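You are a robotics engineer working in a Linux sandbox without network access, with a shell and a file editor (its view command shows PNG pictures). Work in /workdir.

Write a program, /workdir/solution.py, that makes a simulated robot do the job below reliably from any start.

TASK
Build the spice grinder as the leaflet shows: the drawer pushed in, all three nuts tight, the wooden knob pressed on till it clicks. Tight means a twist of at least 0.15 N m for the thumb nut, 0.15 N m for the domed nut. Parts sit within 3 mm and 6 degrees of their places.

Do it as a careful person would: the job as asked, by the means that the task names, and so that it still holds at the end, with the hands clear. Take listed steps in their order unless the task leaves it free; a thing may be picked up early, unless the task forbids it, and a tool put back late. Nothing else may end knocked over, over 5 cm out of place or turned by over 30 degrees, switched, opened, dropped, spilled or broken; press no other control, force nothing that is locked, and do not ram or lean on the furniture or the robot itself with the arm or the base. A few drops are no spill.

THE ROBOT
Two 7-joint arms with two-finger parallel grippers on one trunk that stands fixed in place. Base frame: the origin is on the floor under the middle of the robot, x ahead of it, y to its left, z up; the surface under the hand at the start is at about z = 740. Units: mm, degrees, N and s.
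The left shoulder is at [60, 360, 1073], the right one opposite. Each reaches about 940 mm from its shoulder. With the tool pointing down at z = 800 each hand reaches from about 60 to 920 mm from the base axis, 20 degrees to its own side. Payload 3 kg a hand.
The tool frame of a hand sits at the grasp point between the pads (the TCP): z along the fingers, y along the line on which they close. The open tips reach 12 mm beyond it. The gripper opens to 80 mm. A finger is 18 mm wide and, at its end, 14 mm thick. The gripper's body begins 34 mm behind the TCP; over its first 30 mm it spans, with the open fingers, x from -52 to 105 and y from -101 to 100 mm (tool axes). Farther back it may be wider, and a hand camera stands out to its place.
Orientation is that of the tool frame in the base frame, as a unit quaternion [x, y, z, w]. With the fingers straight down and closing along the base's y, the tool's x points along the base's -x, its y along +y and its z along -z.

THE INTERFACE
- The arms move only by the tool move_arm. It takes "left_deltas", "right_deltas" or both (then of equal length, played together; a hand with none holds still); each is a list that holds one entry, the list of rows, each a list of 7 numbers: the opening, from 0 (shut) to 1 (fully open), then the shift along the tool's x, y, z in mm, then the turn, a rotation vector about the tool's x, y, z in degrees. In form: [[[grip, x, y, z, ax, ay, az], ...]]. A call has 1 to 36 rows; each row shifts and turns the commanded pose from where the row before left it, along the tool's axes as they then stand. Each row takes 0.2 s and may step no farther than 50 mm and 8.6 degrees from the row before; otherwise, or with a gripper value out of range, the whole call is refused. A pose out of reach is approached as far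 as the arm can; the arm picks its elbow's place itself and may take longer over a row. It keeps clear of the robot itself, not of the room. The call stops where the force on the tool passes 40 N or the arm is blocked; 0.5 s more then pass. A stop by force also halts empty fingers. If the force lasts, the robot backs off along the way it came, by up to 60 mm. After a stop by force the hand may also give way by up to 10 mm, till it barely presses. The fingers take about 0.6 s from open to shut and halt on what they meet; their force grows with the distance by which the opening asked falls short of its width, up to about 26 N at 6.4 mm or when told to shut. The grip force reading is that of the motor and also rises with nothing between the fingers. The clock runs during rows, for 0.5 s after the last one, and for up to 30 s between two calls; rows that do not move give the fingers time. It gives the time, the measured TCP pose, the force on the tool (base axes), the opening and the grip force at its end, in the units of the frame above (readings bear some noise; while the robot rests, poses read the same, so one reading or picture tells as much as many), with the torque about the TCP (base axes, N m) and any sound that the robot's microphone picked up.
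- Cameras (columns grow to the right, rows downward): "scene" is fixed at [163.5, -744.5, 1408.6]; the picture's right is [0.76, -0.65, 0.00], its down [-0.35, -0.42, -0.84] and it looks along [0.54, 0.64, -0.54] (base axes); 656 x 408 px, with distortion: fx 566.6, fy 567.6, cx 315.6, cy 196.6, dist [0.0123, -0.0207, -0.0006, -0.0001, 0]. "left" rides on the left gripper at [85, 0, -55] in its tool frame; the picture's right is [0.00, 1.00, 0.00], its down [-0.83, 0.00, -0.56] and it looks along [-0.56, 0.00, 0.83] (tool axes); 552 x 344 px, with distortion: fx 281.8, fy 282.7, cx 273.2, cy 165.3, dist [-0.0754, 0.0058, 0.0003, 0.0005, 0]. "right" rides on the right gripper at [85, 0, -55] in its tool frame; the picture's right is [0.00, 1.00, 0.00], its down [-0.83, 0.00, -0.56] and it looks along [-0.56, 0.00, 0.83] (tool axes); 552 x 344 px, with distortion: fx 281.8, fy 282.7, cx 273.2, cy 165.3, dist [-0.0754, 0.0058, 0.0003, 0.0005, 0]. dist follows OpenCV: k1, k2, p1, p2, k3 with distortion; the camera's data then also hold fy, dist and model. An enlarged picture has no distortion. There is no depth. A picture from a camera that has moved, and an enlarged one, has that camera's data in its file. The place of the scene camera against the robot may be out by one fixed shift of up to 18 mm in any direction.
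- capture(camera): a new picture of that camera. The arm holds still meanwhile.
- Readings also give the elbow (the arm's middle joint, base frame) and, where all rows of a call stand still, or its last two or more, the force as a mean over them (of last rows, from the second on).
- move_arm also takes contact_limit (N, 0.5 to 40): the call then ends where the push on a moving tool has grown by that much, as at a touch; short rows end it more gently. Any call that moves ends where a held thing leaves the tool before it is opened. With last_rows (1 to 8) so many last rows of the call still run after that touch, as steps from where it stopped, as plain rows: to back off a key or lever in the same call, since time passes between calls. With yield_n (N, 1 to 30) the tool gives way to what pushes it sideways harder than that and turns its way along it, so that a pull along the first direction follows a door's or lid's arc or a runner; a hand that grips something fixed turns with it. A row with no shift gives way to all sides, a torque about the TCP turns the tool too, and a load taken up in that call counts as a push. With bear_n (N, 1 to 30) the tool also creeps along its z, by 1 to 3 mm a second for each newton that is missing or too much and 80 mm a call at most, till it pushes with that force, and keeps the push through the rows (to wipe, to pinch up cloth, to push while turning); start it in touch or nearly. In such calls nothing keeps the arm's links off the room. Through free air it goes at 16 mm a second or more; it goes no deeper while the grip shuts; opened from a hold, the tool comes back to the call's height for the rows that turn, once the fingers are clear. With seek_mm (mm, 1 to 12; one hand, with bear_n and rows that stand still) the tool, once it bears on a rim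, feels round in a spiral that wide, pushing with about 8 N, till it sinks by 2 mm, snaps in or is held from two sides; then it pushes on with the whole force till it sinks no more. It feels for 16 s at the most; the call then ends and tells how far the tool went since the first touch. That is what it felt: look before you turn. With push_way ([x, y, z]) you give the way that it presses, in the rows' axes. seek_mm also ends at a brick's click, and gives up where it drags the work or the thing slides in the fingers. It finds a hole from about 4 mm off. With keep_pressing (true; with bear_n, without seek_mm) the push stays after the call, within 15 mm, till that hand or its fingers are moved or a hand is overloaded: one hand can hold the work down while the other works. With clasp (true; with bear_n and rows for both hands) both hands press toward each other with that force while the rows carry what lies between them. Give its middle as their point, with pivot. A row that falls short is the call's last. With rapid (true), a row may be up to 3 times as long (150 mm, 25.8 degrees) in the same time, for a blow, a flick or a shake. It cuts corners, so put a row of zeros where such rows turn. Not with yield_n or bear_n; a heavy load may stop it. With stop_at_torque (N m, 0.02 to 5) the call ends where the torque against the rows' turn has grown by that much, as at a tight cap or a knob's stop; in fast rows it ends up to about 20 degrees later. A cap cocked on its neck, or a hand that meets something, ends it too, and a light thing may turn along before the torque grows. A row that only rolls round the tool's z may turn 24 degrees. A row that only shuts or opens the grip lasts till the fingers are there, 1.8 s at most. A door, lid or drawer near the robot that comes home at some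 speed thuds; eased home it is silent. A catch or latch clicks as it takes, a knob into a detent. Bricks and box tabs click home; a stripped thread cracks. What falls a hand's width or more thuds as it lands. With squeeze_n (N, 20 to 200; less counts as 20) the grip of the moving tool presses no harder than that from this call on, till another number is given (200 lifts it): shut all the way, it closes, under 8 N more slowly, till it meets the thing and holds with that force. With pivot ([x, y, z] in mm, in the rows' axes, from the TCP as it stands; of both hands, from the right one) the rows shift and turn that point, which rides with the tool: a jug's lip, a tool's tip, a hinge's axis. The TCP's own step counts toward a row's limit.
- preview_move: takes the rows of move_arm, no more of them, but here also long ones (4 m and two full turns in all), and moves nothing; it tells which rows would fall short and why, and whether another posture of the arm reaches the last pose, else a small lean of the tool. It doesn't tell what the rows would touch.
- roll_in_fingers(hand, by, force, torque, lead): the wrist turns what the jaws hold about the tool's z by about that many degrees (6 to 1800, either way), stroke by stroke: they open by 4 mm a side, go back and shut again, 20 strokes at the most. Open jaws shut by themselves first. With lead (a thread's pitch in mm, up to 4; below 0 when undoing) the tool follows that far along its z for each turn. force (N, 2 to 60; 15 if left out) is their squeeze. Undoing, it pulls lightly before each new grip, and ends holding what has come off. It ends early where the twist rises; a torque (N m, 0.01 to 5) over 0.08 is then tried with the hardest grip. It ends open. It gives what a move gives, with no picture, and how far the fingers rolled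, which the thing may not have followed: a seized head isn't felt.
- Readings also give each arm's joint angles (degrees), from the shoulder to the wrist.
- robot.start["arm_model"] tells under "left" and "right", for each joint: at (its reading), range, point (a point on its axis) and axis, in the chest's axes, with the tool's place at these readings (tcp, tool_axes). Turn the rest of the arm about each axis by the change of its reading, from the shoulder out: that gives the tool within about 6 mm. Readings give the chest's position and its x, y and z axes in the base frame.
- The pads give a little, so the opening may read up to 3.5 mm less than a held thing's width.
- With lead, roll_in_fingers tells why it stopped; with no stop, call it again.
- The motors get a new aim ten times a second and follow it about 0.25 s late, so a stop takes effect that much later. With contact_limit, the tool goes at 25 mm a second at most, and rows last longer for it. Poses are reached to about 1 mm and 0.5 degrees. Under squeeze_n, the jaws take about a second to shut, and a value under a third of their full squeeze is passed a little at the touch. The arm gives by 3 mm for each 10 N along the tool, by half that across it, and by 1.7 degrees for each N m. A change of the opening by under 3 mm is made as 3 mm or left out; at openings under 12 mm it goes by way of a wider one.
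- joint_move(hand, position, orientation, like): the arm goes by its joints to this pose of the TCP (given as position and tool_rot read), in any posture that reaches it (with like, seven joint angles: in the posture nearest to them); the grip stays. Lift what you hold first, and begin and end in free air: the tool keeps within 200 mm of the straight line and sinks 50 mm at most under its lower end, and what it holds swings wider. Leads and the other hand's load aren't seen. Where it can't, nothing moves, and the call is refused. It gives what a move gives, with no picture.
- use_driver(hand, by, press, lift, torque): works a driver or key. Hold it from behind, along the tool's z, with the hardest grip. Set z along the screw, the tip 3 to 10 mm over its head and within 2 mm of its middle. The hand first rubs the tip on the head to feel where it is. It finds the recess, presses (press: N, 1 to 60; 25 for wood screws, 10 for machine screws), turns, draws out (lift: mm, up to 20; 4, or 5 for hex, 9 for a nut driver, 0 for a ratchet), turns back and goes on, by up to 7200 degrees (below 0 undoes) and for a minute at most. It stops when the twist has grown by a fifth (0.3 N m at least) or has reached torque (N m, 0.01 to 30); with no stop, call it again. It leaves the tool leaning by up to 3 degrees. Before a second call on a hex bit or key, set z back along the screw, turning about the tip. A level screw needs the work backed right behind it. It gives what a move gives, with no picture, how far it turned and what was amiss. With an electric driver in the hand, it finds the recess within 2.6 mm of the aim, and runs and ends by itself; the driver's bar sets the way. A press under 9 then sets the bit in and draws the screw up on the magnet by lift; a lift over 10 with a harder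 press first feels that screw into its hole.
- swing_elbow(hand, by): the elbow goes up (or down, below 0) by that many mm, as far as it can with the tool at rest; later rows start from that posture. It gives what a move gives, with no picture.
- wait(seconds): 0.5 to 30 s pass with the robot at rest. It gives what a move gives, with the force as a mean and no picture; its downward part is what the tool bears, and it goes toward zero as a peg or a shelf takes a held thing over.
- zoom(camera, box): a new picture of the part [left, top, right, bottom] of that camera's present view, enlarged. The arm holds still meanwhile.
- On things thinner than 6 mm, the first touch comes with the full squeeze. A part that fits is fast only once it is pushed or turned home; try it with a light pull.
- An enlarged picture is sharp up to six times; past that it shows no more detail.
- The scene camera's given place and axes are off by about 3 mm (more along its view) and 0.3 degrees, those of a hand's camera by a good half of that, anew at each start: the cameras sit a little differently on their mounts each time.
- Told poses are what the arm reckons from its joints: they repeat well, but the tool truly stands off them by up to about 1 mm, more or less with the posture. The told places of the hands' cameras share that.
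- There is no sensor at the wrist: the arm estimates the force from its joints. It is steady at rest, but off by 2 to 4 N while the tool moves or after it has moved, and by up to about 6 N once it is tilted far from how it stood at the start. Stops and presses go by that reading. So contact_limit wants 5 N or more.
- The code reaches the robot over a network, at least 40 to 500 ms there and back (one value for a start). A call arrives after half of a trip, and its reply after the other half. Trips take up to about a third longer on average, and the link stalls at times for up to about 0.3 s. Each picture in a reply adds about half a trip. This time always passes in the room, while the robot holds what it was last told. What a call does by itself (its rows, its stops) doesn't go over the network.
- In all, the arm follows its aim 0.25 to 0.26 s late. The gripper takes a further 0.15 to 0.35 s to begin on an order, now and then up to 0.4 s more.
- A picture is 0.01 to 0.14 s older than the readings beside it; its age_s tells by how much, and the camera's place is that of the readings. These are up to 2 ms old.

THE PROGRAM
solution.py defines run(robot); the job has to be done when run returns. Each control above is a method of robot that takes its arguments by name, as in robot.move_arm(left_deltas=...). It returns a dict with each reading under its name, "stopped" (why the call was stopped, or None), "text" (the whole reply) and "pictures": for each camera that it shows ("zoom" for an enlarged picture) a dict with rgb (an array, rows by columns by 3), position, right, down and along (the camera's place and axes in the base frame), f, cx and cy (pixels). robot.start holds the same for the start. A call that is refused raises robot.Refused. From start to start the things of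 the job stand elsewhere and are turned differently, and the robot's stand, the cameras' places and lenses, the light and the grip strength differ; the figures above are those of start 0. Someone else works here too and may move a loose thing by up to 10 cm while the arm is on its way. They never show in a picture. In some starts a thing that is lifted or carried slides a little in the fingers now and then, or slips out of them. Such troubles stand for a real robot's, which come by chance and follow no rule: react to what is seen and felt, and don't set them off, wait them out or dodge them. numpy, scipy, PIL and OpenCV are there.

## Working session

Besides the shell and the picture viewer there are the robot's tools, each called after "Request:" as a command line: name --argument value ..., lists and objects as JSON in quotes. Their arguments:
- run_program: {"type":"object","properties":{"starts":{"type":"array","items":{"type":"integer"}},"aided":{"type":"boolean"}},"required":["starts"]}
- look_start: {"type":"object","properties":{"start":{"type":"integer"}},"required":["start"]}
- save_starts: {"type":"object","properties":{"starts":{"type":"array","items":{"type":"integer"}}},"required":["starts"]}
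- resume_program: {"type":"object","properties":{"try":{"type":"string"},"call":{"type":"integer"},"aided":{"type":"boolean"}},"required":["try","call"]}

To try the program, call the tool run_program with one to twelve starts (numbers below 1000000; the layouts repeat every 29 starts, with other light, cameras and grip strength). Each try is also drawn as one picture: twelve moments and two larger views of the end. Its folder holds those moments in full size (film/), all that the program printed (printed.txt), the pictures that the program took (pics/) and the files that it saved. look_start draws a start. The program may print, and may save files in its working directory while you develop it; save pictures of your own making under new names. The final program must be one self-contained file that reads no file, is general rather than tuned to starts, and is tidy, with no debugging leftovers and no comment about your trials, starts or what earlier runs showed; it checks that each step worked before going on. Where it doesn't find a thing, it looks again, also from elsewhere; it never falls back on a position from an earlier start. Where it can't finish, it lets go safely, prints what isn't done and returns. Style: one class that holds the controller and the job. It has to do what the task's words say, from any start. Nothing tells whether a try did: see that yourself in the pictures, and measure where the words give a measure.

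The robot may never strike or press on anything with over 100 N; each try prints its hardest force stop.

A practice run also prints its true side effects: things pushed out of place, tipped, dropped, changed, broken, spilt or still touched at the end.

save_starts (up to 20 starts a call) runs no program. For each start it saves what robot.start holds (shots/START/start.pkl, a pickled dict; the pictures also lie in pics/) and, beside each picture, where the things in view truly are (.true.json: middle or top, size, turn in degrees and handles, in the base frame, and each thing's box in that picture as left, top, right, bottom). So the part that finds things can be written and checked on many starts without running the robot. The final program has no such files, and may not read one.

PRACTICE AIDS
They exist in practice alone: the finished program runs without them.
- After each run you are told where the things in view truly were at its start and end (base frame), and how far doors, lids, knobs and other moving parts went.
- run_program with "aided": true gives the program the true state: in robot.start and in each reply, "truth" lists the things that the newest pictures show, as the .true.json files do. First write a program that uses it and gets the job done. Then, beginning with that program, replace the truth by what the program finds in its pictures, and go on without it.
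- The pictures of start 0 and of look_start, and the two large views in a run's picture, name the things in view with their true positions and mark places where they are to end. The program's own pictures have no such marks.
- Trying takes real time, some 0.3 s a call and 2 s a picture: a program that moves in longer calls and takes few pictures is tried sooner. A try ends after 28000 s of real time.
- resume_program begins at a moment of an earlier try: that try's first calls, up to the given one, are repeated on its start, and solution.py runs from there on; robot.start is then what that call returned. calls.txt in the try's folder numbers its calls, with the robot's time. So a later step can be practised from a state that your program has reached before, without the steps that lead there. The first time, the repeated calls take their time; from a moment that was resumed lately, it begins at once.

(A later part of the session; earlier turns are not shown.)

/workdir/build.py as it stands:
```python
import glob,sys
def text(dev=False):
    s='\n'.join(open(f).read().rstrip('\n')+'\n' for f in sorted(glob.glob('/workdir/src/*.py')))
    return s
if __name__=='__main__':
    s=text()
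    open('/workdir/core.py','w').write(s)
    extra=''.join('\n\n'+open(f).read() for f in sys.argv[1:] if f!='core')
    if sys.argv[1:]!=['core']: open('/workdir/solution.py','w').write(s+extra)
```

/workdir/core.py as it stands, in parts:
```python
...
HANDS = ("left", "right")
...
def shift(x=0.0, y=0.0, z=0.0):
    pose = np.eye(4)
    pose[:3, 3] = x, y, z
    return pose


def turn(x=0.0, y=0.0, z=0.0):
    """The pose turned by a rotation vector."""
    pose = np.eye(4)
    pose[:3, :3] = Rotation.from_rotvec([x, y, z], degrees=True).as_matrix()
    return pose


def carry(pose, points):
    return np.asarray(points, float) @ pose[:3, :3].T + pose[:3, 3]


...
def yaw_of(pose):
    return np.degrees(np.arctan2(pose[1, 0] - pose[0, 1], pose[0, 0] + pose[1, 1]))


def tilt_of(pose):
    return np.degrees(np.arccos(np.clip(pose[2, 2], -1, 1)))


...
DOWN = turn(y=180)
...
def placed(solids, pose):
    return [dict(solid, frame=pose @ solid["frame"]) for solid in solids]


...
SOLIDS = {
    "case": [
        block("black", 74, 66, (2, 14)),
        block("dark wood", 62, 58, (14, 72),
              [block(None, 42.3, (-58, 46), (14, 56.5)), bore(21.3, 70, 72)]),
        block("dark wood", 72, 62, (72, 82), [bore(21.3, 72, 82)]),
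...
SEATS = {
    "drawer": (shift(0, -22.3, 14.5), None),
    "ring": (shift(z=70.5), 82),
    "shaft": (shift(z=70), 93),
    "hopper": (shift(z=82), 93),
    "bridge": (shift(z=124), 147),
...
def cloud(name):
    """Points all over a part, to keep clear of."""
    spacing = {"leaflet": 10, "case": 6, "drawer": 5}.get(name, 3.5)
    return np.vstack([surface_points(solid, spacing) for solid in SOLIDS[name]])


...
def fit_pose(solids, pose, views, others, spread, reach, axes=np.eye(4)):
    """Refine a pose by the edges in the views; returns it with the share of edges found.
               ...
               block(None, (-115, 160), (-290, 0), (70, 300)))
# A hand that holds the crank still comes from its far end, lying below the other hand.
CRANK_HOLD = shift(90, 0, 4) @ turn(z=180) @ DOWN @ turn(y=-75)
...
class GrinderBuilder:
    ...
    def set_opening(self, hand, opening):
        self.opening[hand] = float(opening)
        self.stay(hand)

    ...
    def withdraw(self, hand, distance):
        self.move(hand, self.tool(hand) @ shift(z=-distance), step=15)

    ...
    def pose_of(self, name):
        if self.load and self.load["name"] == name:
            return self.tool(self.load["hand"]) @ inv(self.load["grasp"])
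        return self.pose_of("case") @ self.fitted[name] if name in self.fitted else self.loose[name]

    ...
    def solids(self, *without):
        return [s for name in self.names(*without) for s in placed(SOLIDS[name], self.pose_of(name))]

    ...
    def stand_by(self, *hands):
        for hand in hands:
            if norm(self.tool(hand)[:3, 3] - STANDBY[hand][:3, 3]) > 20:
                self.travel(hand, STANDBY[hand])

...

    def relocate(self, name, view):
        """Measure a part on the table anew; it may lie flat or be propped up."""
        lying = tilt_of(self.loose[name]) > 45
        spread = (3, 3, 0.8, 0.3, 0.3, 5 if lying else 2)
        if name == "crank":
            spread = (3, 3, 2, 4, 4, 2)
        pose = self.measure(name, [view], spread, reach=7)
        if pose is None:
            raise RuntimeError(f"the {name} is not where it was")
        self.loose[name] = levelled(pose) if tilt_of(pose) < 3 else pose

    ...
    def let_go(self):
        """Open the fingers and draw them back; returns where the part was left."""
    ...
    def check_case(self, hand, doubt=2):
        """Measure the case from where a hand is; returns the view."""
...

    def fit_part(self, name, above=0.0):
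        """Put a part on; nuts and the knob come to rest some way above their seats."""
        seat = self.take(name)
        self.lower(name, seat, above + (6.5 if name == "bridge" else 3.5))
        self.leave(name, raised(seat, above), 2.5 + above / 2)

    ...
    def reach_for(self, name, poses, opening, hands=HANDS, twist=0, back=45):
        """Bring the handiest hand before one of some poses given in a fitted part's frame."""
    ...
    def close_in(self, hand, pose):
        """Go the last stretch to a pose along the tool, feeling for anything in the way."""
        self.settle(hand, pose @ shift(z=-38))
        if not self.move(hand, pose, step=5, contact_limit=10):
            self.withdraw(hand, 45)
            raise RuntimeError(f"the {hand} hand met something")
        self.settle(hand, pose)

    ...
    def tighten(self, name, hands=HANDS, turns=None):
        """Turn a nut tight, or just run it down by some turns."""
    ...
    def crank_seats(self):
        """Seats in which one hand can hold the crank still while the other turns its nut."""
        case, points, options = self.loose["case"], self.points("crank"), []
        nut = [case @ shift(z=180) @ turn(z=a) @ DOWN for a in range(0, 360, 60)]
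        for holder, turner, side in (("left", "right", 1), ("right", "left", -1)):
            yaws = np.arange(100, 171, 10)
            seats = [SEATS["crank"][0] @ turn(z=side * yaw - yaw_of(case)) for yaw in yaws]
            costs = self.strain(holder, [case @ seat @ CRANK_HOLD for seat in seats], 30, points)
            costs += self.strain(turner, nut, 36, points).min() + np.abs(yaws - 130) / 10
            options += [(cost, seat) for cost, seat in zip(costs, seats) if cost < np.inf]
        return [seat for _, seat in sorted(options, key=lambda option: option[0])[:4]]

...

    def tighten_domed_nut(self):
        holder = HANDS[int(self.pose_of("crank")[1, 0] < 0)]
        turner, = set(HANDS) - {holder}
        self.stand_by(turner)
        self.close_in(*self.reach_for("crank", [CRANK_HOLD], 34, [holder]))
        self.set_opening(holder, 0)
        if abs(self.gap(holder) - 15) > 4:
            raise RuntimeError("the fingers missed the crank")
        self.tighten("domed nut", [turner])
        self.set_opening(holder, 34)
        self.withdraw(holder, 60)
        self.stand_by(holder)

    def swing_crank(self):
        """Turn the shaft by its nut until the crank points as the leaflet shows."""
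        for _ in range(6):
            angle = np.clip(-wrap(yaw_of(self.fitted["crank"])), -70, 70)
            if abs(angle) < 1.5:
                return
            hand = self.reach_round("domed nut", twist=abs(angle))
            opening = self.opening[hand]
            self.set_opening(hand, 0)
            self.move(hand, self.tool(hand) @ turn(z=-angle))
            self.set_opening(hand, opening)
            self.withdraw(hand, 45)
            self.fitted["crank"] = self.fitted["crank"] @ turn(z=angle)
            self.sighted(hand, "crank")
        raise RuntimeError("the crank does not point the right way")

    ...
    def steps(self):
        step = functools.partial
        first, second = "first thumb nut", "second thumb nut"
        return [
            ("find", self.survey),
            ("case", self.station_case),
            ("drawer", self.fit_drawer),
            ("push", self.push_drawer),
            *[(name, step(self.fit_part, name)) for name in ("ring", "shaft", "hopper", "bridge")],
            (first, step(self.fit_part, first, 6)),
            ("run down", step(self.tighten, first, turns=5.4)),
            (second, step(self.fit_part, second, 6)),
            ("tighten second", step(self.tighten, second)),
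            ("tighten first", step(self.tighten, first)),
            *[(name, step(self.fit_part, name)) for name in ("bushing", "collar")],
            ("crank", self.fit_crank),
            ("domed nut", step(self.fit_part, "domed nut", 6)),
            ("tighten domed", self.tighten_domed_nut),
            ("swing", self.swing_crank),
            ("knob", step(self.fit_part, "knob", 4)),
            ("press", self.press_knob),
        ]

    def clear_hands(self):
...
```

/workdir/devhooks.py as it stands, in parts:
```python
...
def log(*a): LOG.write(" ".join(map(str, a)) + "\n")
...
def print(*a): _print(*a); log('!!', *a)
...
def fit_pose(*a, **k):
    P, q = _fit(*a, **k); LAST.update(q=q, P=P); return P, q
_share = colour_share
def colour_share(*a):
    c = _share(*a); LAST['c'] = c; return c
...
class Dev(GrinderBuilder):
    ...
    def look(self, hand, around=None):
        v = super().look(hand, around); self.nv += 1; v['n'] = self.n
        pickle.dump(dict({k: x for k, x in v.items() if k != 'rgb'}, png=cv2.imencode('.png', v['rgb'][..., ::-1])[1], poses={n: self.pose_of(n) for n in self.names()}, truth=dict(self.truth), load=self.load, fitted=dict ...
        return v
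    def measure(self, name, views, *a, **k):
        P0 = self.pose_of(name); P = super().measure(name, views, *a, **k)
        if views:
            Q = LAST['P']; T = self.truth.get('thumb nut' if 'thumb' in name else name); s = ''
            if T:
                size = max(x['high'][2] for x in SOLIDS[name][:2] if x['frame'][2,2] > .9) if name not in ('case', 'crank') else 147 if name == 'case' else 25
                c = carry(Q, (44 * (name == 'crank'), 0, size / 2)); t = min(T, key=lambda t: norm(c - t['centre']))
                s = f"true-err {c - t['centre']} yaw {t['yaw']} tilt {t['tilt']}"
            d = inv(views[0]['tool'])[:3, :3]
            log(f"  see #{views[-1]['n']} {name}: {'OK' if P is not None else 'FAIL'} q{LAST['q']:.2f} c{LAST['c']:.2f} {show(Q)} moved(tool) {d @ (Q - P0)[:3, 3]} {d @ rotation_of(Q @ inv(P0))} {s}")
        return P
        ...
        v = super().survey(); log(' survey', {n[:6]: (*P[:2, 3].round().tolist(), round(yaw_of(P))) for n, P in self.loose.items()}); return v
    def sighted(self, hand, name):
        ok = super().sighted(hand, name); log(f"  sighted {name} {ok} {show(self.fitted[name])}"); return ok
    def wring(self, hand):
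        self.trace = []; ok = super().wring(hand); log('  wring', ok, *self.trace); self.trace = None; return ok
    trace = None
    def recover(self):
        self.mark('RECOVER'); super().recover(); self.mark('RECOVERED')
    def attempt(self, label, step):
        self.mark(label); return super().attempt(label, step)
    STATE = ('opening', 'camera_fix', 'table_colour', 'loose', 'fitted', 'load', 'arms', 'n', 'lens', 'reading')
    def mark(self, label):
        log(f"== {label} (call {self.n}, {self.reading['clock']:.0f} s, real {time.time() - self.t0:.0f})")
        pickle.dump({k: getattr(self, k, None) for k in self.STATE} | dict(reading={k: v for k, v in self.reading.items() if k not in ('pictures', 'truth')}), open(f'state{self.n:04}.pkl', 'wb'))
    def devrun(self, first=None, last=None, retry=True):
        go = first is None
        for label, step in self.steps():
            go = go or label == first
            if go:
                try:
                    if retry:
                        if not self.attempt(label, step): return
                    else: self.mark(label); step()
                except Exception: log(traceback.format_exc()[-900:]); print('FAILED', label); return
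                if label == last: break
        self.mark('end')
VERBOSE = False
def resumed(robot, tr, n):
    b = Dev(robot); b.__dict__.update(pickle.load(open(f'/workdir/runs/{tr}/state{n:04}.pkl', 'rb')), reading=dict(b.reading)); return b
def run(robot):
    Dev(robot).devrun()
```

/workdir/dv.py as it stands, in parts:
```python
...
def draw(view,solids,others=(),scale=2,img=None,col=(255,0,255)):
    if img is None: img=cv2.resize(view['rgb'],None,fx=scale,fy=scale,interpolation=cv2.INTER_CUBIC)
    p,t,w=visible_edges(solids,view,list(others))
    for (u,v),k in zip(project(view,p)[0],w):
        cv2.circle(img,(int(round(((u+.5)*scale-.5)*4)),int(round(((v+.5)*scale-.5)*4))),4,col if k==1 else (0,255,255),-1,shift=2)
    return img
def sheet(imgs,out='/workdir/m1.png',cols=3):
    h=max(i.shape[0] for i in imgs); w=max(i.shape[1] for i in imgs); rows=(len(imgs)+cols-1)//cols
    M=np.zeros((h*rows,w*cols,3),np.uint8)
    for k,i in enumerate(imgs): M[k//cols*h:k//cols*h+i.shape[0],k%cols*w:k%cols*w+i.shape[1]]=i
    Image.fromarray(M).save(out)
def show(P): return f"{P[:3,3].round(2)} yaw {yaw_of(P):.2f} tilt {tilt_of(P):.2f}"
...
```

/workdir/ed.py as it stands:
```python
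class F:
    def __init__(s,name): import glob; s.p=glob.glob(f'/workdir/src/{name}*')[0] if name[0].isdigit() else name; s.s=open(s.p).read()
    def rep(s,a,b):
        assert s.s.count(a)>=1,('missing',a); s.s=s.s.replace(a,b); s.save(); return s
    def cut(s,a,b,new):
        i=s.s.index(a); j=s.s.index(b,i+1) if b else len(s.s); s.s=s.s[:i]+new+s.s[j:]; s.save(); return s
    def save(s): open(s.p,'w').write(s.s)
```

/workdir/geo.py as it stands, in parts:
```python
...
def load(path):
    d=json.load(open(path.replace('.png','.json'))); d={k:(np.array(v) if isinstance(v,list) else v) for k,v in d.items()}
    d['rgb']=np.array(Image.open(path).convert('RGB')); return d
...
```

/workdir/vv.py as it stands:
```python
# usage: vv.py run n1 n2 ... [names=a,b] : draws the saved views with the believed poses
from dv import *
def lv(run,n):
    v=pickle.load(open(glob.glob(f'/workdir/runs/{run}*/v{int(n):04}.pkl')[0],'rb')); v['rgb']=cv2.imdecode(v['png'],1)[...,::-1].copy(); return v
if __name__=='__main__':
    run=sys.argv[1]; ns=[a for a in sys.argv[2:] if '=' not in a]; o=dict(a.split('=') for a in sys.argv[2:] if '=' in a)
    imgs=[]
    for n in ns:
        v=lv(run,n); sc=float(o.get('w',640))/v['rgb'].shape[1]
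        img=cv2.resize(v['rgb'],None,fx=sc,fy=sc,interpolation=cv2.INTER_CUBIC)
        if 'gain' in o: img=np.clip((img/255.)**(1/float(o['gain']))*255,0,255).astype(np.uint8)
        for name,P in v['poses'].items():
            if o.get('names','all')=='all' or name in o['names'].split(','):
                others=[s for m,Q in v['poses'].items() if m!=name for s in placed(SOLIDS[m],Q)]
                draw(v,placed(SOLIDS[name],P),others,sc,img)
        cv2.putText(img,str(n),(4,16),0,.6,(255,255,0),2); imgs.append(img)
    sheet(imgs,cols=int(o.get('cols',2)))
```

```bash
cd /workdir; cat > lg.sh <<'E'
# usage: lg.sh run 'from label'
sed -n "/== $2/,\$p" runs/$1*/log.txt | grep -v "see #[0-9]* case: OK" | sed 's/moved(tool)/mv/; s/true-err/err/; s/stopped in row/stop row/; s/the force on the tool changed by as much as was asked.*/contact/; s/  */ /g' | cut -c1-${3:-170}
E
sh lg.sh 031 "second thumb"
```

```text
== second thumb nut (call 209, 443 s, real 172)
 pick second thumb nut left at [606. 152. 754.] heading -30 lean [0. 0. 0.]
 see #214 second thumb nut: OK q0.56 c0.71 [606.96 152.69 738.92] y0.00 t0.05 mv [-0.99 0.79 -0.04] [ 0.02 -0.05 -0. ] err [ 0.96 -0.31 -1.08] yaw -24.0 tilt 0
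 #219 461s l {'contact_limit': 10} p[607.4, 153.2, 753.8] F[0.7, 0.0, -0.7] gap 39.8 
 gap 23.2
 see #225 second thumb nut: OK q0.55 c0.70 [721.2 63.2 924.45] y30.81 t1.49 mv [-1.83 0.1 -2.72] [-0.12 2.22 0. ] err [3.38 0.14 1.45] yaw 7.0 tilt 1
 see #232 second thumb nut: OK q0.55 c0.62 [718.45 63.86 897.38] y30.91 t5.09 mv [ 1.9 0.04 -2.54] [ 0.24 -4.21 0. ] err [0.83 0.85 4.35] yaw 7.0 tilt 3
 #236 478s l {'contact_limit': 6} p[721.0, 64.0, 891.4] F[2.6, 1.6, 1.1] gap 22.7 stop row 5 (left hand): contact
 #237 483s l {'bear_n': 9, 'seek_mm': 4} p[721.2, 64.3, 890.9] F[0.0, -0.4, 1.1] gap 22.4 stop row 4 (left hand): it sank and bears again, or is held from two sides; the 
 see #241 second thumb nut: OK q0.56 c0.67 [721.19 64.1 890. ] y30.22 t0.35 mv [-0.35 -0.02 3.47] [-0.06 0.47 -0. ] err [-0.79 0.07 -0. ] yaw 23.0 tilt 0
 #243 489s l {'contact_limit': 6} p[720.2, 65.1, 891.1] F[-0.1, -1.1, 1.3] gap 21.8 stop row 6 (left hand): contact
 see #247 second thumb nut: OK q0.60 c0.64 [720.34 65.01 877.38] y31.13 t0.19 mv [-0.51 0.57 -0.8 ] [-0.03 0.25 -0. ] err [ 0.33 -0.01 -0.62] yaw 23.0 tilt 0
 sighted second thumb nut True [-60.77 -0.02 138.79] y165.00 t0.25
== tighten second (call 247, 492 s, real 200)
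 see #250 second thumb nut: OK q0.59 c0.64 [720.41 65.52 877.24] y31.03 t0.20 mv [-0.39 0.56 -0.73] [-0.06 0.15 -0. ] err [ 0.4 0.5 -0.76] yaw 23.0 tilt 0
 sighted second thumb nut True [-60.67 -0.11 138.73] y165.00 t0.16
 #252 499s l {'contact_limit': 10} p[720.6, 64.8, 891.8] F[-1.0, -1.3, 1.4] gap 35.0 
 #256 566s l {'by': 1800, 'force': 15, 'torque': 0.2, 'lead': 1.0} p[720.6, 65.1, 888.8] F[-0.3, -1.5, 1.4] gap 35.0 fingers rolled: 1130.0 | strokes: 7
 #257 626s l {'by': 1800, 'force': 15, 'torque': 0.2, 'lead': 1.0} p[720.5, 65.1, 886.5] F[-0.4, -0.8, -0.5] gap 34.7 fingers rolled: 900.0 | strokes: 6
 #258 660s l {'by': 1210.0, 'force': 15, 'torque': 0.2, 'lead': 1.0} p[720.6, 65.2, 886.3] F[1.5, -1.8, 0.5] gap 35.0 the twist at the wrist rose to the torque asked for 
 wring True 35.0/-0.01 22.7/0.0 23.0/0.16 23.2/0.11 22.7/0.02 21.8/-0.07 21.8/0.2 22.1/0.28 23.0/0.3 23.2/0.15 23.0/0.14 22.1/0.0 35.0/-0.03 35.0/0.09
 see #276 second thumb nut: OK q0.60 c0.61 [720.59 65.19 871. ] y31.08 t0.21 mv [-0.11 0.36 -1.07] [-0.07 -0.21 -0. ] err [-0.39 0.2 -1. ] yaw -103.0 tilt 0
 sighted second thumb nut True [-60.65 0.27 133.07] y165.00 t0.26
== tighten first (call 276, 683 s, real 311)
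 see #279 first thumb nut: OK q0.56 c0.68 [637.94 -21.08 871.78] y46.15 t0.53 mv [ 0.24 -1.42 1.56] [ 0.19 -0.86 -0.03] err [ 0.92 -0.02 -1.22] yaw -166.0 tilt 0
 sighted first thumb nut True [ 59.9 0.35 133.52] y-179.97 t0.57
 #281 692s l {'contact_limit': 10} p[638.0, -20.9, 886.6] F[0.0, -0.4, 0.7] gap 35.0 
 #282 724s l {'by': 1800, 'force': 15, 'torque': 0.2, 'lead': 1.0} p[636.8, -20.9, 886.9] F[0.6, -2.4, -0.6] gap 36.1 the twist at the wrist rose to the torque asked for 
 wring True 36.1/0.02 23.0/-0.01 23.2/0.06 23.0/0.04 22.1/0.0 21.8/0.33 21.8/0.42 22.4/0.28 23.0/0.31 23.2/0.07 23.0/0.07 21.8/0.0 35.8/0.05 35.8/0.01
 see #300 first thumb nut: OK q0.62 c0.61 [636.16 -20.56 870.74] y46.01 t0.36 mv [-0.14 0.22 -0.8 ] [ 0.58 -0.56 -0. ] err [-0.84 0.4 -1.26] yaw 31.0 tilt 0
 sighted first thumb nut True [ 60.14 0.25 132.8 ] y-179.97 t0.24
== bushing (call 300, 747 s, real 351)
 pick bushing left at [809. 280. 760.] heading 0 lean [-0. 0. -0.]
 see #304 bushing: OK q0.80 c0.82 [810.5 280.73 739.15] y-0.00 t0.02 mv [-1.29 0.7 0.85] [-0. -0.04 0. ] err [ 0.5 0.73 -0.35] yaw 114.0 tilt 0
 #306 760s l {'contact_limit': 10} p[811.2, 280.6, 758.2] F[-0.8, -0.9, 0.2] gap 42.8 
 gap 25.2
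 see #314 bushing: OK q0.52 c0.85 [679.56 24.77 918.96] y46.05 t0.66 mv [-2.28 0.13 0.25] [-0.07 -0.45 -0. ] err [ 1.5 1.71 -1.54] yaw 160.0 tilt 0
 see #314 shaft: OK q0.53 c0.57 [678.59 22.22 809.23] y-134.05 t0.30 mv [-0.17 0.46 -0.89] [0.32 0.04 0. ] err [ 0.34 0.33 -0.27] yaw -102.0 tilt 0
 #316 776s l {'contact_limit': 6} p[676.4, 20.3, 890.4] F[-0.2, -0.3, 2.2] gap 25.2 stop row 17 (left hand): contact
 #317 782s l {'bear_n': 9, 'seek_mm': 4} p[678.4, 22.6, 884.7] F[0.3, -1.4, 1.3] gap 24.9 stop row 4 (left hand): it sank and bears again, or is held from two sides; the 
 see #321 bushing: OK q0.80 c0.88 [678.09 22.24 865.26] y45.86 t0.47 mv [-0.18 0.69 -1.1 ] [ 0.02 -0.33 0. ] err [ 0.05 0.19 -1.24] yaw 159.0 tilt 0
 sighted bushing True [ -0.18 -0.69 127.1 ] y180.00 t0.33
== collar (call 321, 785 s, real 371)
 pick collar right at [ 544. -318. 754.] heading 0 lean [-0. 0. -0.]
 see #326 collar: OK q0.46 c0.51 [ 543.89 -317.54 739.84] y-0.00 t0.15 mv [-0.31 0.08 0.39] [ 0.02 -0.16 0. ] err [-0.12 0.45 0.34] yaw 141.0 tilt 0
 #328 798s r {'contact_limit': 10} p[543.9, -317.8, 753.6] F[-1.3, 0.1, -3.5] gap 55.7 
 gap 38.6
 see #334 collar: OK q0.70 c0.62 [679.59 21.89 918.68] y0.80 t0.48 mv [-1.04 0.02 -0.19] [0.21 0.25 0. ] err [ 0.63 -0.11 -0.82] yaw 141.0 tilt 0
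 see #334 shaft: FAIL q0.32 c0.44 [678.28 22. 809.44] y-134.26 t0.13 mv [-0.02 0.52 -1.12] [-0.12 -0. -0. ] err [ 0.29 -0.11 -0.06] yaw -96.0 tilt 0
 #337 812s r {'contact_limit': 6} p[677.0, 22.3, 894.2] F[0.5, -1.4, -0.7] gap 38.6 stop row 13 (right hand): contact
 see #341 collar: OK q0.71 c0.65 [677.95 21.97 880.63] y0.65 t0.55 mv [ 0.27 0.48 -1.24] [0.05 0.46 0.01] err [-0.01 -0.02 -0.87] yaw 141.0 tilt 0
 sighted collar True [ -0.15 -0.53 142.24] y134.99 t0.46
== crank (call 341, 815 s, real 386)
 pick crank right at [ 561. -144. 754.] heading 5 lean [0. 0. 0.]
 see #345 crank: OK q0.61 c0.72 [ 562.52 -144.21 739.3 ] y4.83 t0.47 mv [-1.05 -0.18 0.93] [ 0.39 -0.31 -0.09] err [ 0.3 -0.43 -0.01] yaw 5.0 tilt 0
 #347 824s r {'contact_limit': 10} p[562.4, -143.5, 752.0] F[-2.6, 0.1, -2.1] gap 38.6 
 gap 21.6
 see #355 crank: OK q0.67 c0.62 [677.98 20.96 918.48] y100.57 t1.41 mv [ 0.8 -0.09 0.72] [-0.03 -1.59 -0.02] err [ 0.04 -0.08 0.03] yaw 101.0 tilt 1
 see #355 shaft: OK q0.49 c0.46 [677.99 21.69 809.24] y-134.11 t0.05 mv [-0.11 0.5 -0.61] [ 0.19 -0.04 0. ] err [-0.01 -0.35 -0.26] yaw -96.0 tilt 0
 #359 840s r {'contact_limit': 6} p[677.9, 22.9, 911.5] F[-1.5, 0.2, -1.2] gap 21.6 stop row 8 (right hand): contact
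 #360 846s r {'bear_n': 5} p[678.3, 23.2, 904.0] F[-3.4, 2.8, 5.4] gap 21.6 
 #361 854s r {'bear_n': 5} p[678.7, 23.3, 904.0] F[-2.1, 1.2, 5.6] gap 21.6 
 #362 857s r {'bear_n': 5} p[678.2, 23.4, 904.0] F[-2.1, 1.2, 5.4] gap 21.6 
 #363 863s r {'bear_n': 5} p[677.8, 23.6, 904.0] F[-1.2, -1.3, 5.0] gap 21.6 
 see #367 crank: FAIL q0.11 c0.50 [679.93 21.21 886.78] y101.81 t0.58 mv [-0.02 -0.76 1.52] [ 0.03 -0.36 -1.47] err [ 7.03 -1.81 3.64] yaw 108.0 tilt 13
 sighted crank False [ 0. -0. 150.] y-125.66 t0.00
Traceback (most recent call last):
 File "solution.py", line 1835, in devrun
 else: self.mark(label); step()
 ~~~~^^
 File "solution.py", line 1644, in fit_crank
 self.leave("crank", seat)
 ~~~~~~~~~~^^^^^^^^^^^^^^^
 File "solution.py", line 1507, in leave
 raise RuntimeError(f"the {name} is not seated")
RuntimeError: the crank is not seated

!! FAILED crank
```

```bash
cd /workdir; cat > t13.py <<'E'
from dv import *
from vv import lv
v=lv('031',367); w=lv('031',366); P=v['poses']['crank']
others=[s for m,Q in v['poses'].items() if m!='crank' for s in placed(SOLIDS[m],Q)]
imgs=[]
for d in (0,5,9,13):
    G=P@shift(20)@turn(y=d)@shift(-20)
    Q,q=fit_pose(SOLIDS['crank'],G,[v],others,(3,3,3,4,4,5),10); print(d,show(inv(v['poses']['case'])@Q),q)
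    Q,q=fit_pose(SOLIDS['crank'],Q,[v],others,(1,1,2,2,2,2),4); print('  ',show(inv(v['poses']['case'])@Q),q,carry(Q,(44,0,12.5)),v['truth']['crank'][0]['centre'])
sheet([draw(x,placed(SOLIDS['crank'],Q),others,640/x['rgb'].shape[1]) for x in (w,v)],cols=2)
E
python t13.py
```

```text
0 [  0.93   0.58 149.94] yaw -119.91 tilt 1.21 0.19721574218681717
   [  0.67   0.66 149.72] yaw -117.37 tilt 2.31 0.37652715991190366 [664.91  62.19 899.  ] [664.0, 66.0, 896.0]
5 [ -1.31  -2.42 153.77] yaw -119.69 tilt 6.93 0.2593826652104853
   [ -1.06  -2.63 153.33] yaw -117.38 tilt 8.43 0.5243436758066042 [663.36  66.55 897.81] [664.0, 66.0, 896.0]
9 [ -1.14  -2.3  152.96] yaw -119.72 tilt 10.38 0.24001928021182506
   [ -0.85  -2.28 153.17] yaw -117.52 tilt 10.29 0.6066620014555882 [663.63  66.41 896.08] [664.0, 66.0, 896.0]
13 [  0.    -1.18 153.92] yaw -118.44 tilt 13.92 0.5527296863910548
   [ -0.15  -1.18 154.73] yaw -117.78 tilt 12.53 0.6094725631060345 [664.26  65.39 895.82] [664.0, 66.0, 896.0]
```

View /workdir/m1.png

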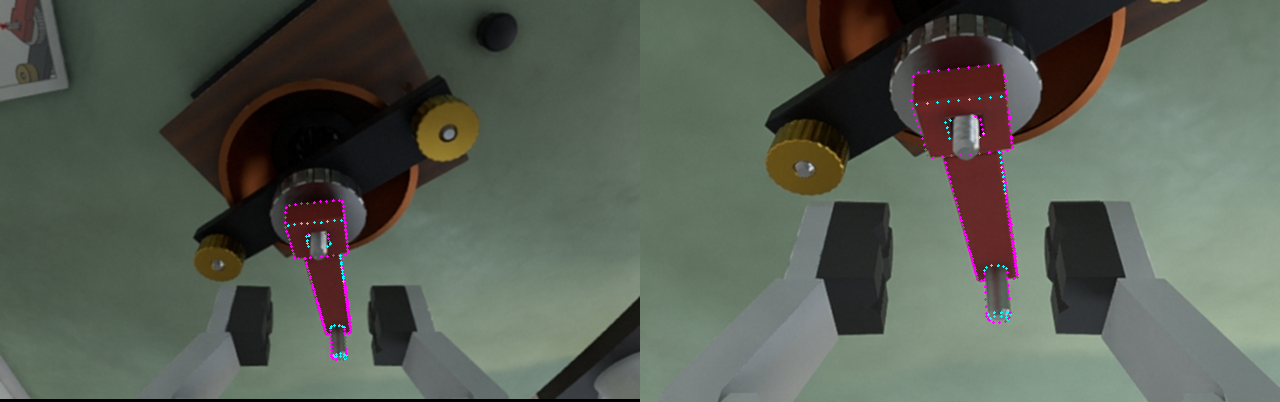

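```bash
cd /workdir; python - <<'E'
from ed import F
f=F('60')
f.cut("    def measure(self","    def relocate",'''    def measure(self, name, views, spread, reach=5.0, axes=np.eye(4), guesses=()):
        """The pose of a part near where it should be, or None if it is not seen there."""
        others = self.solids(name)
        fits = [fit_pose(SOLIDS[name], guess, views, others, spread, reach, axes)
                for guess in guesses or [self.pose_of(name)]]
        pose, edges = max(fits, key=lambda fit: fit[1])
        colours = colour_share(SOLIDS[name], pose, views, others)
        return pose if edges > 0.33 and edges + colours > 0.7 else None

''')
f.cut("# A hand that holds the crank","HIGH =",'''# The fingers that stop the crank straddle its far end; that hand lies below the other one.
CRANK_FORK = shift(90, 0, -3) @ turn(z=180) @ DOWN @ turn(y=-75)
''')
f=F('70')
f.rep("CRANK_HOLD for seat","CRANK_FORK for seat")
f.cut("    def sighted(","    def fit_part",'''    def sighted(self, hand, name):
        """Measure the case and a part on it; tells whether the part was seen."""
        self.check_case(hand)
        close, guesses = self.look(hand, carry(self.pose_of(name), cloud(name))), ()
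        if name == "crank":
            hub = self.loose["case"] @ SEATS[name][0] @ turn(z=yaw_of(self.fitted[name]))
            guesses = [hub @ turn(z=yaw) @ shift(20) @ turn(y=droop) @ shift(-20)
                       for yaw in range(-15, 16, 5) for droop in (0, 6, 13)]
        pose = self.measure(name, [close], (0.6, 0.6, 3, 1, 1, 2), reach=7, guesses=guesses)
        if pose is not None:
            self.fitted[name] = inv(self.loose["case"]) @ pose
        return pose is not None

    def seated(self, name, seat, tolerance=2.5):
        error = inv(seat) @ self.fitted[name]
        return norm(error[:3, 3]) < tolerance and tilt_of(error) < 2 * tolerance

    def leave(self, name, seat, tolerance=2.5):
        """Let go of the part in hand, and see that it stays in its seat."""
        hand = self.load["hand"]
        self.let_go()
        self.fitted[name] = seat
        del self.loose[name]
        if not (self.sighted(hand, name) and self.seated(name, seat, tolerance)):
            self.loose[name] = self.loose["case"] @ self.fitted.pop(name)
            raise RuntimeError(f"the {name} is not seated")
        if name != "crank":
            self.fitted[name] = seat

''')
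f.rep('''        self.leave("crank", seat)''','''        self.leave("crank", seat, 8)''')
f.cut("    def tighten_domed_nut","    def swing_crank",'''    def tighten_domed_nut(self):
        """One hand keeps the crank from turning while the other turns the nut."""
        holder = HANDS[int(self.pose_of("crank")[1, 0] < 0)]
        turner, = set(HANDS) - {holder}
        self.stand_by(turner)
        fork = shift(z=SEATS["crank"][0][2, 3] - self.fitted["crank"][2, 3]) @ CRANK_FORK
        self.close_in(*self.reach_for("crank", [fork], 40, [holder]))
        self.set_opening(holder, 20)
        self.tighten("domed nut", [turner])
        self.fitted["crank"] = SEATS["crank"][0] @ turn(z=yaw_of(self.fitted["crank"]))
        self.stand_by(turner)
        self.set_opening(holder, 40)
        self.withdraw(holder, 60)
        self.stand_by(holder)

''')
f.rep('''            ("press", self.press_knob),
''','''            ("press", self.press_knob),
            ("swing back", self.swing_crank),
''')
f=F('devhooks.py')
f.rep("LAST.update(q=q, P=P); return P, q","(q > LAST.get('q', -1)) and LAST.update(q=q, P=P); return P, q").rep("P0 = self.pose_of(name); P = super()","LAST.clear(); P0 = self.pose_of(name); P = super()")
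E
cat > e1.py <<'E'
def run(robot):
    b=resumed(robot,'031_start14',341)
    b.devrun(first='crank',retry=False)
E
python build.py devhooks.py e1.py
```

```text
(no output)
```

Request:
resume_program --try "031_start14" --call 341 --aided true

```text
start 14: the program ran to its end; ended at 1202 s after 136 calls; force stops 0; side effects: none; picture: runs/032_start14/film.png
truly, at the start (base frame, mm): spice grinder case middle [752.0, 54.0, 813.0], turned 100.0 degrees; grinder drawer middle [468.0, 102.0, 762.0], turned 90.0 degrees; grinding ring middle [817.0, 211.0, 751.0], turned 161.0 degrees; cone shaft middle [713.0, 339.0, 791.0], turned -103.0 degrees; copper hopper middle [529.0, 266.0, 761.0], turned 36.0 degrees; iron bridge middle [804.0, -164.0, 754.0], turned -107.0 degrees; white bushing middle [810.0, 280.0, 747.0], turned 114.0 degrees; notched collar middle [544.0, -318.0, 744.0], turned 141.0 degrees; red crank middle [606.0, -140.0, 752.0], turned 5.0 degrees; thumb nut middle [606.0, 153.0, 747.0], turned -24.0 degrees; thumb nut middle [584.0, 26.0, 747.0], turned -113.0 degrees; domed nut middle [563.0, -58.0, 749.0], turned -141.0 degrees; wooden knob middle [594.0, -217.0, 754.0], turned 74.0 degrees; grinder parts rest middle [778.0, -155.0, 745.0], turned -107.0 degrees; leaflet middle [983.0, -165.0, 873.0], turned -88.0 degrees
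truly, at the end (base frame, mm): spice grinder case middle [679.0, 22.0, 813.0], turned -134.0 degrees; grinder drawer middle [663.0, 37.0, 776.0], turned -134.0 degrees; grinding ring middle [678.0, 22.0, 821.0], turned 166.0 degrees; copper hopper middle [678.0, 21.0, 843.0], turned 22.0 degrees; iron bridge middle [678.0, 22.0, 868.0], turned -134.0 degrees; notched collar middle [678.0, 23.0, 886.0], turned 134.0 degrees; red crank middle [648.0, -8.0, 903.0], turned -134.0 degrees; thumb nut middle [720.0, 65.0, 879.0], turned -102.0 degrees; thumb nut middle [637.0, -21.0, 879.0], turned 31.0 degrees; domed nut middle [678.0, 23.0, 909.0], turned -79.0 degrees; wooden knob middle [602.0, -176.0, 758.0], turned -133.0 degrees; grinder parts rest middle [778.0, -156.0, 745.0], turned -107.0 degrees; leaflet middle [983.0, -165.0, 873.0], turned -88.0 degrees
FAILED knob
```

```bash
cd /workdir; sh lg.sh 032 "crank" | tail -n +12
```

```text
 #365 865s r {'bear_n': 5} p[679.4, 21.0, 902.5] F[-1.9, 0.8, 4.0] gap 21.6 
 see #369 crank: OK q0.63 c0.62 [678.98 22.16 893.54] y108.09 t12.77 mv [-0.41 0.24 -5.07] [ 0.32 12.9 -7.67] err [-0.08 0.62 -0.97] yaw 108.0 tilt 13
 sighted crank True [ -0.09 -0.55 155.06] y-117.95 t12.90
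== domed nut (call 369, 868 s, real 311)
 pick domed nut right at [562. -58. 754.] heading 45 lean [ 0. 0. -0.]
 see #373 domed nut: OK q0.63 c0.56 [563.38 -58.26 739.24] y-0.00 t0.03 mv [-0.98 -1.09 -0.06] [-0.01 -0.01 -0. ] err [ 0.38 -0.26 -0.26] yaw -141.0 tilt 0
 #376 879s r {'contact_limit': 10} p[563.6, -58.4, 753.7] F[-2.2, 0.9, -0.4] gap 41.7 
 gap 25.5
 see #382 domed nut: OK q0.60 c0.60 [679.32 21.19 920.83] y60.70 t2.48 mv [ 0.62 0.05 -1.33] [ 0.07 2.59 -0. ] err [-0.73 -0.4 0.32] yaw -80.0 tilt 0
 see #382 shaft: OK q0.41 c0.29 [678.59 21.33 808.34] y-134.08 t0.19 mv [-0.06 0.13 0.27] [ 0.12 -0.05 0. ] err [-0.25 -0.73 -1.16] yaw -72.0 tilt 1
 #385 892s r {'contact_limit': 6} p[678.6, 21.8, 918.9] F[-2.5, 2.6, -2.6] gap 25.2 stop row 6 (right hand): contact
 see #389 domed nut: OK q0.61 c0.49 [677.42 21.64 905.44] y61.04 t0.39 mv [-0.35 1.78 -1.15] [-0.12 -0.02 0. ] err [ 0.48 -0.35 -0.06] yaw -81.0 tilt 0
 sighted domed nut True [ 1.38 -1.15 167.17] y-165.00 t0.12
== tighten domed (call 389, 894 s, real 324)
 see #393 crank: OK q0.60 c0.16 [678.13 22.84 894.69] y108.10 t12.60 mv [-0.53 0.15 0.07] [-0.59 0.48 0.68] err [-1.03 2.26 0.3 ] yaw 108.0 tilt 12
 sighted crank True [ -0.13 -0.3 155.55] y-117.65 t12.40
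 #396 911s l {'contact_limit': 10} p[650.1, 108.2, 887.2] F[-0.4, 0.7, -4.4] gap 40.0 
 see #401 domed nut: OK q0.65 c0.58 [677.72 22.99 904.41] y60.78 t0.12 mv [0.12 0.81 0.69] [-0.13 -0.05 0. ] err [ 0.73 0.98 -1.09] yaw -81.0 tilt 0
 sighted domed nut True [ -0.3 -0.77 165.31] y-165.00 t0.14
 #403 922s r {'contact_limit': 10} p[678.4, 22.7, 919.6] F[-1.2, 1.2, -2.6] gap 37.2 
 #405 986s r {'by': 1800, 'force': 15, 'torque': 0.2, 'lead': 1.0} p[676.5, 21.1, 917.5] F[-1.9, -0.3, -1.0] gap 40.0 fingers rolled: 990.0 | strokes: 7
 #406 1047s r {'by': 1800, 'force': 15, 'torque': 0.2, 'lead': 1.0} p[676.4, 21.4, 917.6] F[-1.5, 1.0, -0.6] gap 38.6 fingers rolled: 900.0 | strokes: 6
 #407 1093s r {'by': 1350.0, 'force': 15, 'torque': 0.2, 'lead': 1.0} p[676.4, 21.3, 916.7] F[-1.2, 1.0, -2.1] gap 38.9 the twist at the wrist rose to the torque asked fo
 wring True 38.9/-0.04 24.9/-0.04 24.4/0.09 24.4/0.06 24.9/0.36 25.2/0.16 25.2/0.12 24.6/0.0 24.4/0.24 24.9/0.23 25.2/0.22 25.2/0.2 39.2/0.07 39.2/0.09
 see #425 domed nut: OK q0.65 c0.56 [677.83 22.96 898.77] y60.88 t0.36 mv [ 0.16 1.54 -0.44] [-0.08 -0.07 0. ] err [ 0.82 -0.1 -0.73] yaw 162.0 tilt 1
 sighted domed nut True [ -0.82 -2.23 160.44] y-165.00 t0.24
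== swing (call 429, 1129 s, real 513)
 see #432 domed nut: OK q0.68 c0.45 [677.17 23.68 899.78] y60.98 t0.18 mv [-0.29 -0.3 -0.87] [ 0.02 -0.2 0. ] err [0.14 0.66 0.28] yaw 162.0 tilt 1
 sighted domed nut True [ -0.43 -2.13 161.31] y-165.01 t0.09
 #435 1138s l {'contact_limit': 10} p[677.8, 23.2, 914.8] F[1.3, -0.4, 0.7] gap 36.1 
 see #442 crank: OK q0.61 c0.76 [678.44 23.48 896.72] y177.48 t0.90 mv [ 0.39 1.55 -8. ] [0.51 0.67 0.68] err [-0.37 0.54 6.72] yaw 177.0 tilt 0
 sighted crank True [ -0.91 -1.32 158. ] y-48.34 t0.84
 see #445 domed nut: OK q0.78 c0.54 [677.54 23.42 899.39] y60.72 t0.25 mv [-0.22 -0.55 0.51] [-0.09 -0.17 -0. ] err [-0.5 0.44 -0.11] yaw -127.0 tilt 0
 sighted domed nut True [ -0.2 -1.58 160.79] y-165.00 t0.29
 #447 1152s l {'contact_limit': 10} p[677.6, 22.8, 914.0] F[0.7, -1.5, 1.0] gap 37.0 
 see #456 crank: OK q0.70 c0.72 [677.9 22.01 889.3 ] y-134.18 t0.27 mv [ 1.06 -0.52 6.36] [-0.13 -0.98 0.04] err [-0.73 -1.6 -1.26] yaw -134.0 tilt 0
 sighted crank True [ 0.12 -0.77 151.64] y-0.05 t0.41
== knob (call 456, 1161 s, real 535)
 pick knob right at [ 591. -227. 756.] heading -105 lean [-0. 50. 0.]
 see #461 knob: OK q0.41 c0.82 [ 600.6 -200.12 751.18] y-103.19 t79.93 mv [ 0.03 2.32 -0.23] [ 1.7 0. -1.41] err [-0.55 -0.85 0.42] yaw 27.0 tilt 80
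 #464 1178s r {'contact_limit': 10} p[594.9, -228.0, 757.0] F[-0.5, 2.8, 0.6] gap 46.2 
 gap 28.8
 put down [ 599.97 -180.04 740. ] y60.00 t0.00
 see #469 knob: OK q0.57 c0.62 [ 596.56 -183.68 759.79] y60.16 t1.90 mv [ 2.85 0.37 -4.14] [-0.45 1.86 0.27] err [-2.97 -4.29 1.28] yaw -132.0 tilt 1
 #471 1193s r {'contact_limit': 6} p[601.6, -177.3, 768.4] F[-2.1, 0.9, -0.2] gap 28.8 stop row 5 (right hand): contact
 pick knob right at [ 600. -180. 769.] heading 0 lean [-0. -0. 0.]
 see #477 knob: FAIL q0.33 c0.84 [ 600.8 -175.61 741.03] y60.12 t0.03 mv [-0.9 4.56 -1.04] [-0.02 -0.02 -0. ] err [-1.21 0.39 1.53] yaw -133.0 tilt 0
e: self.mark(label); step()
 ~~~~^^
 File "solution.py", line 1518, in fit_part
 seat = self.take(name)
 File "solution.py", line 1361, in take
 self.pick(name, hand, way)
 ~~~~~~~~~^^^^^^^^^^^^^^^^^
 File "solution.py", line 1818, in pick
 log(f" pick {name} {hand} at {P[:3,3].round(0)} heading {h:.0f} lean {lean.round(0)}"); super().pick(name, hand, way); log(f" gap {self.gap(hand)}")
 ~~~~~~~~~~~~^^^^^^^^^^^^^^^^^
 File "solution.py", line 1191, in pick
 self.relocate(name, self.look(hand, carry(self.loose[name], cloud(name))))
 ~~~~~~~~~~~~~^^^^^^^^^^^^^^^^^^^^^^^^^^^^^^^^^^^^^^^^^^^^^^^^^^^^^^^^^^^^^
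 File "solution.py", line 1154, in relocate
 raise RuntimeError(f"the {name} is not where it was")
RuntimeError: the knob is not where it was

!! FAILED knob
```

```bash
cd /workdir && ls && wc -l src/*
```

```text
build.py
core.py
d1.txt
d2.txt
devhooks.py
dry.py
dry_.py
dv.py
e1.py
e2.py
ed.py
feat.pkl
geo.py
got0.pkl
got1.pkl
got10.pkl
got11.pkl
got12.pkl
got13.pkl
got14.pkl
got15.pkl
got16.pkl
got17.pkl
got18.pkl
got19.pkl
got2.pkl
got3.pkl
got4.pkl
got5.pkl
got6.pkl
got7.pkl
got8.pkl
got9.pkl
lg.sh
lib0.py
m1.png
m2.png
mont.py
o1.txt
o2.txt
p.out
pics
poses.pkl
runs
shots
sm.sh
solution.py
src
start0
t1.py
t10.py
t11.py
t12.py
t13.py
t14.py
t2.py
t3.py
t4.py
t5.py
t6.py
t7.py
t8.py
t9.py
tab.py
vf.py
vv.py
  204 src/10_geometry.py
   81 src/20_parts.py
  103 src/25_holds.py
  119 src/30_edges.py
  164 src/40_search.py
  125 src/50_arm.py
  368 src/60_robot.py
  595 src/70_job.py
 1759 total
```

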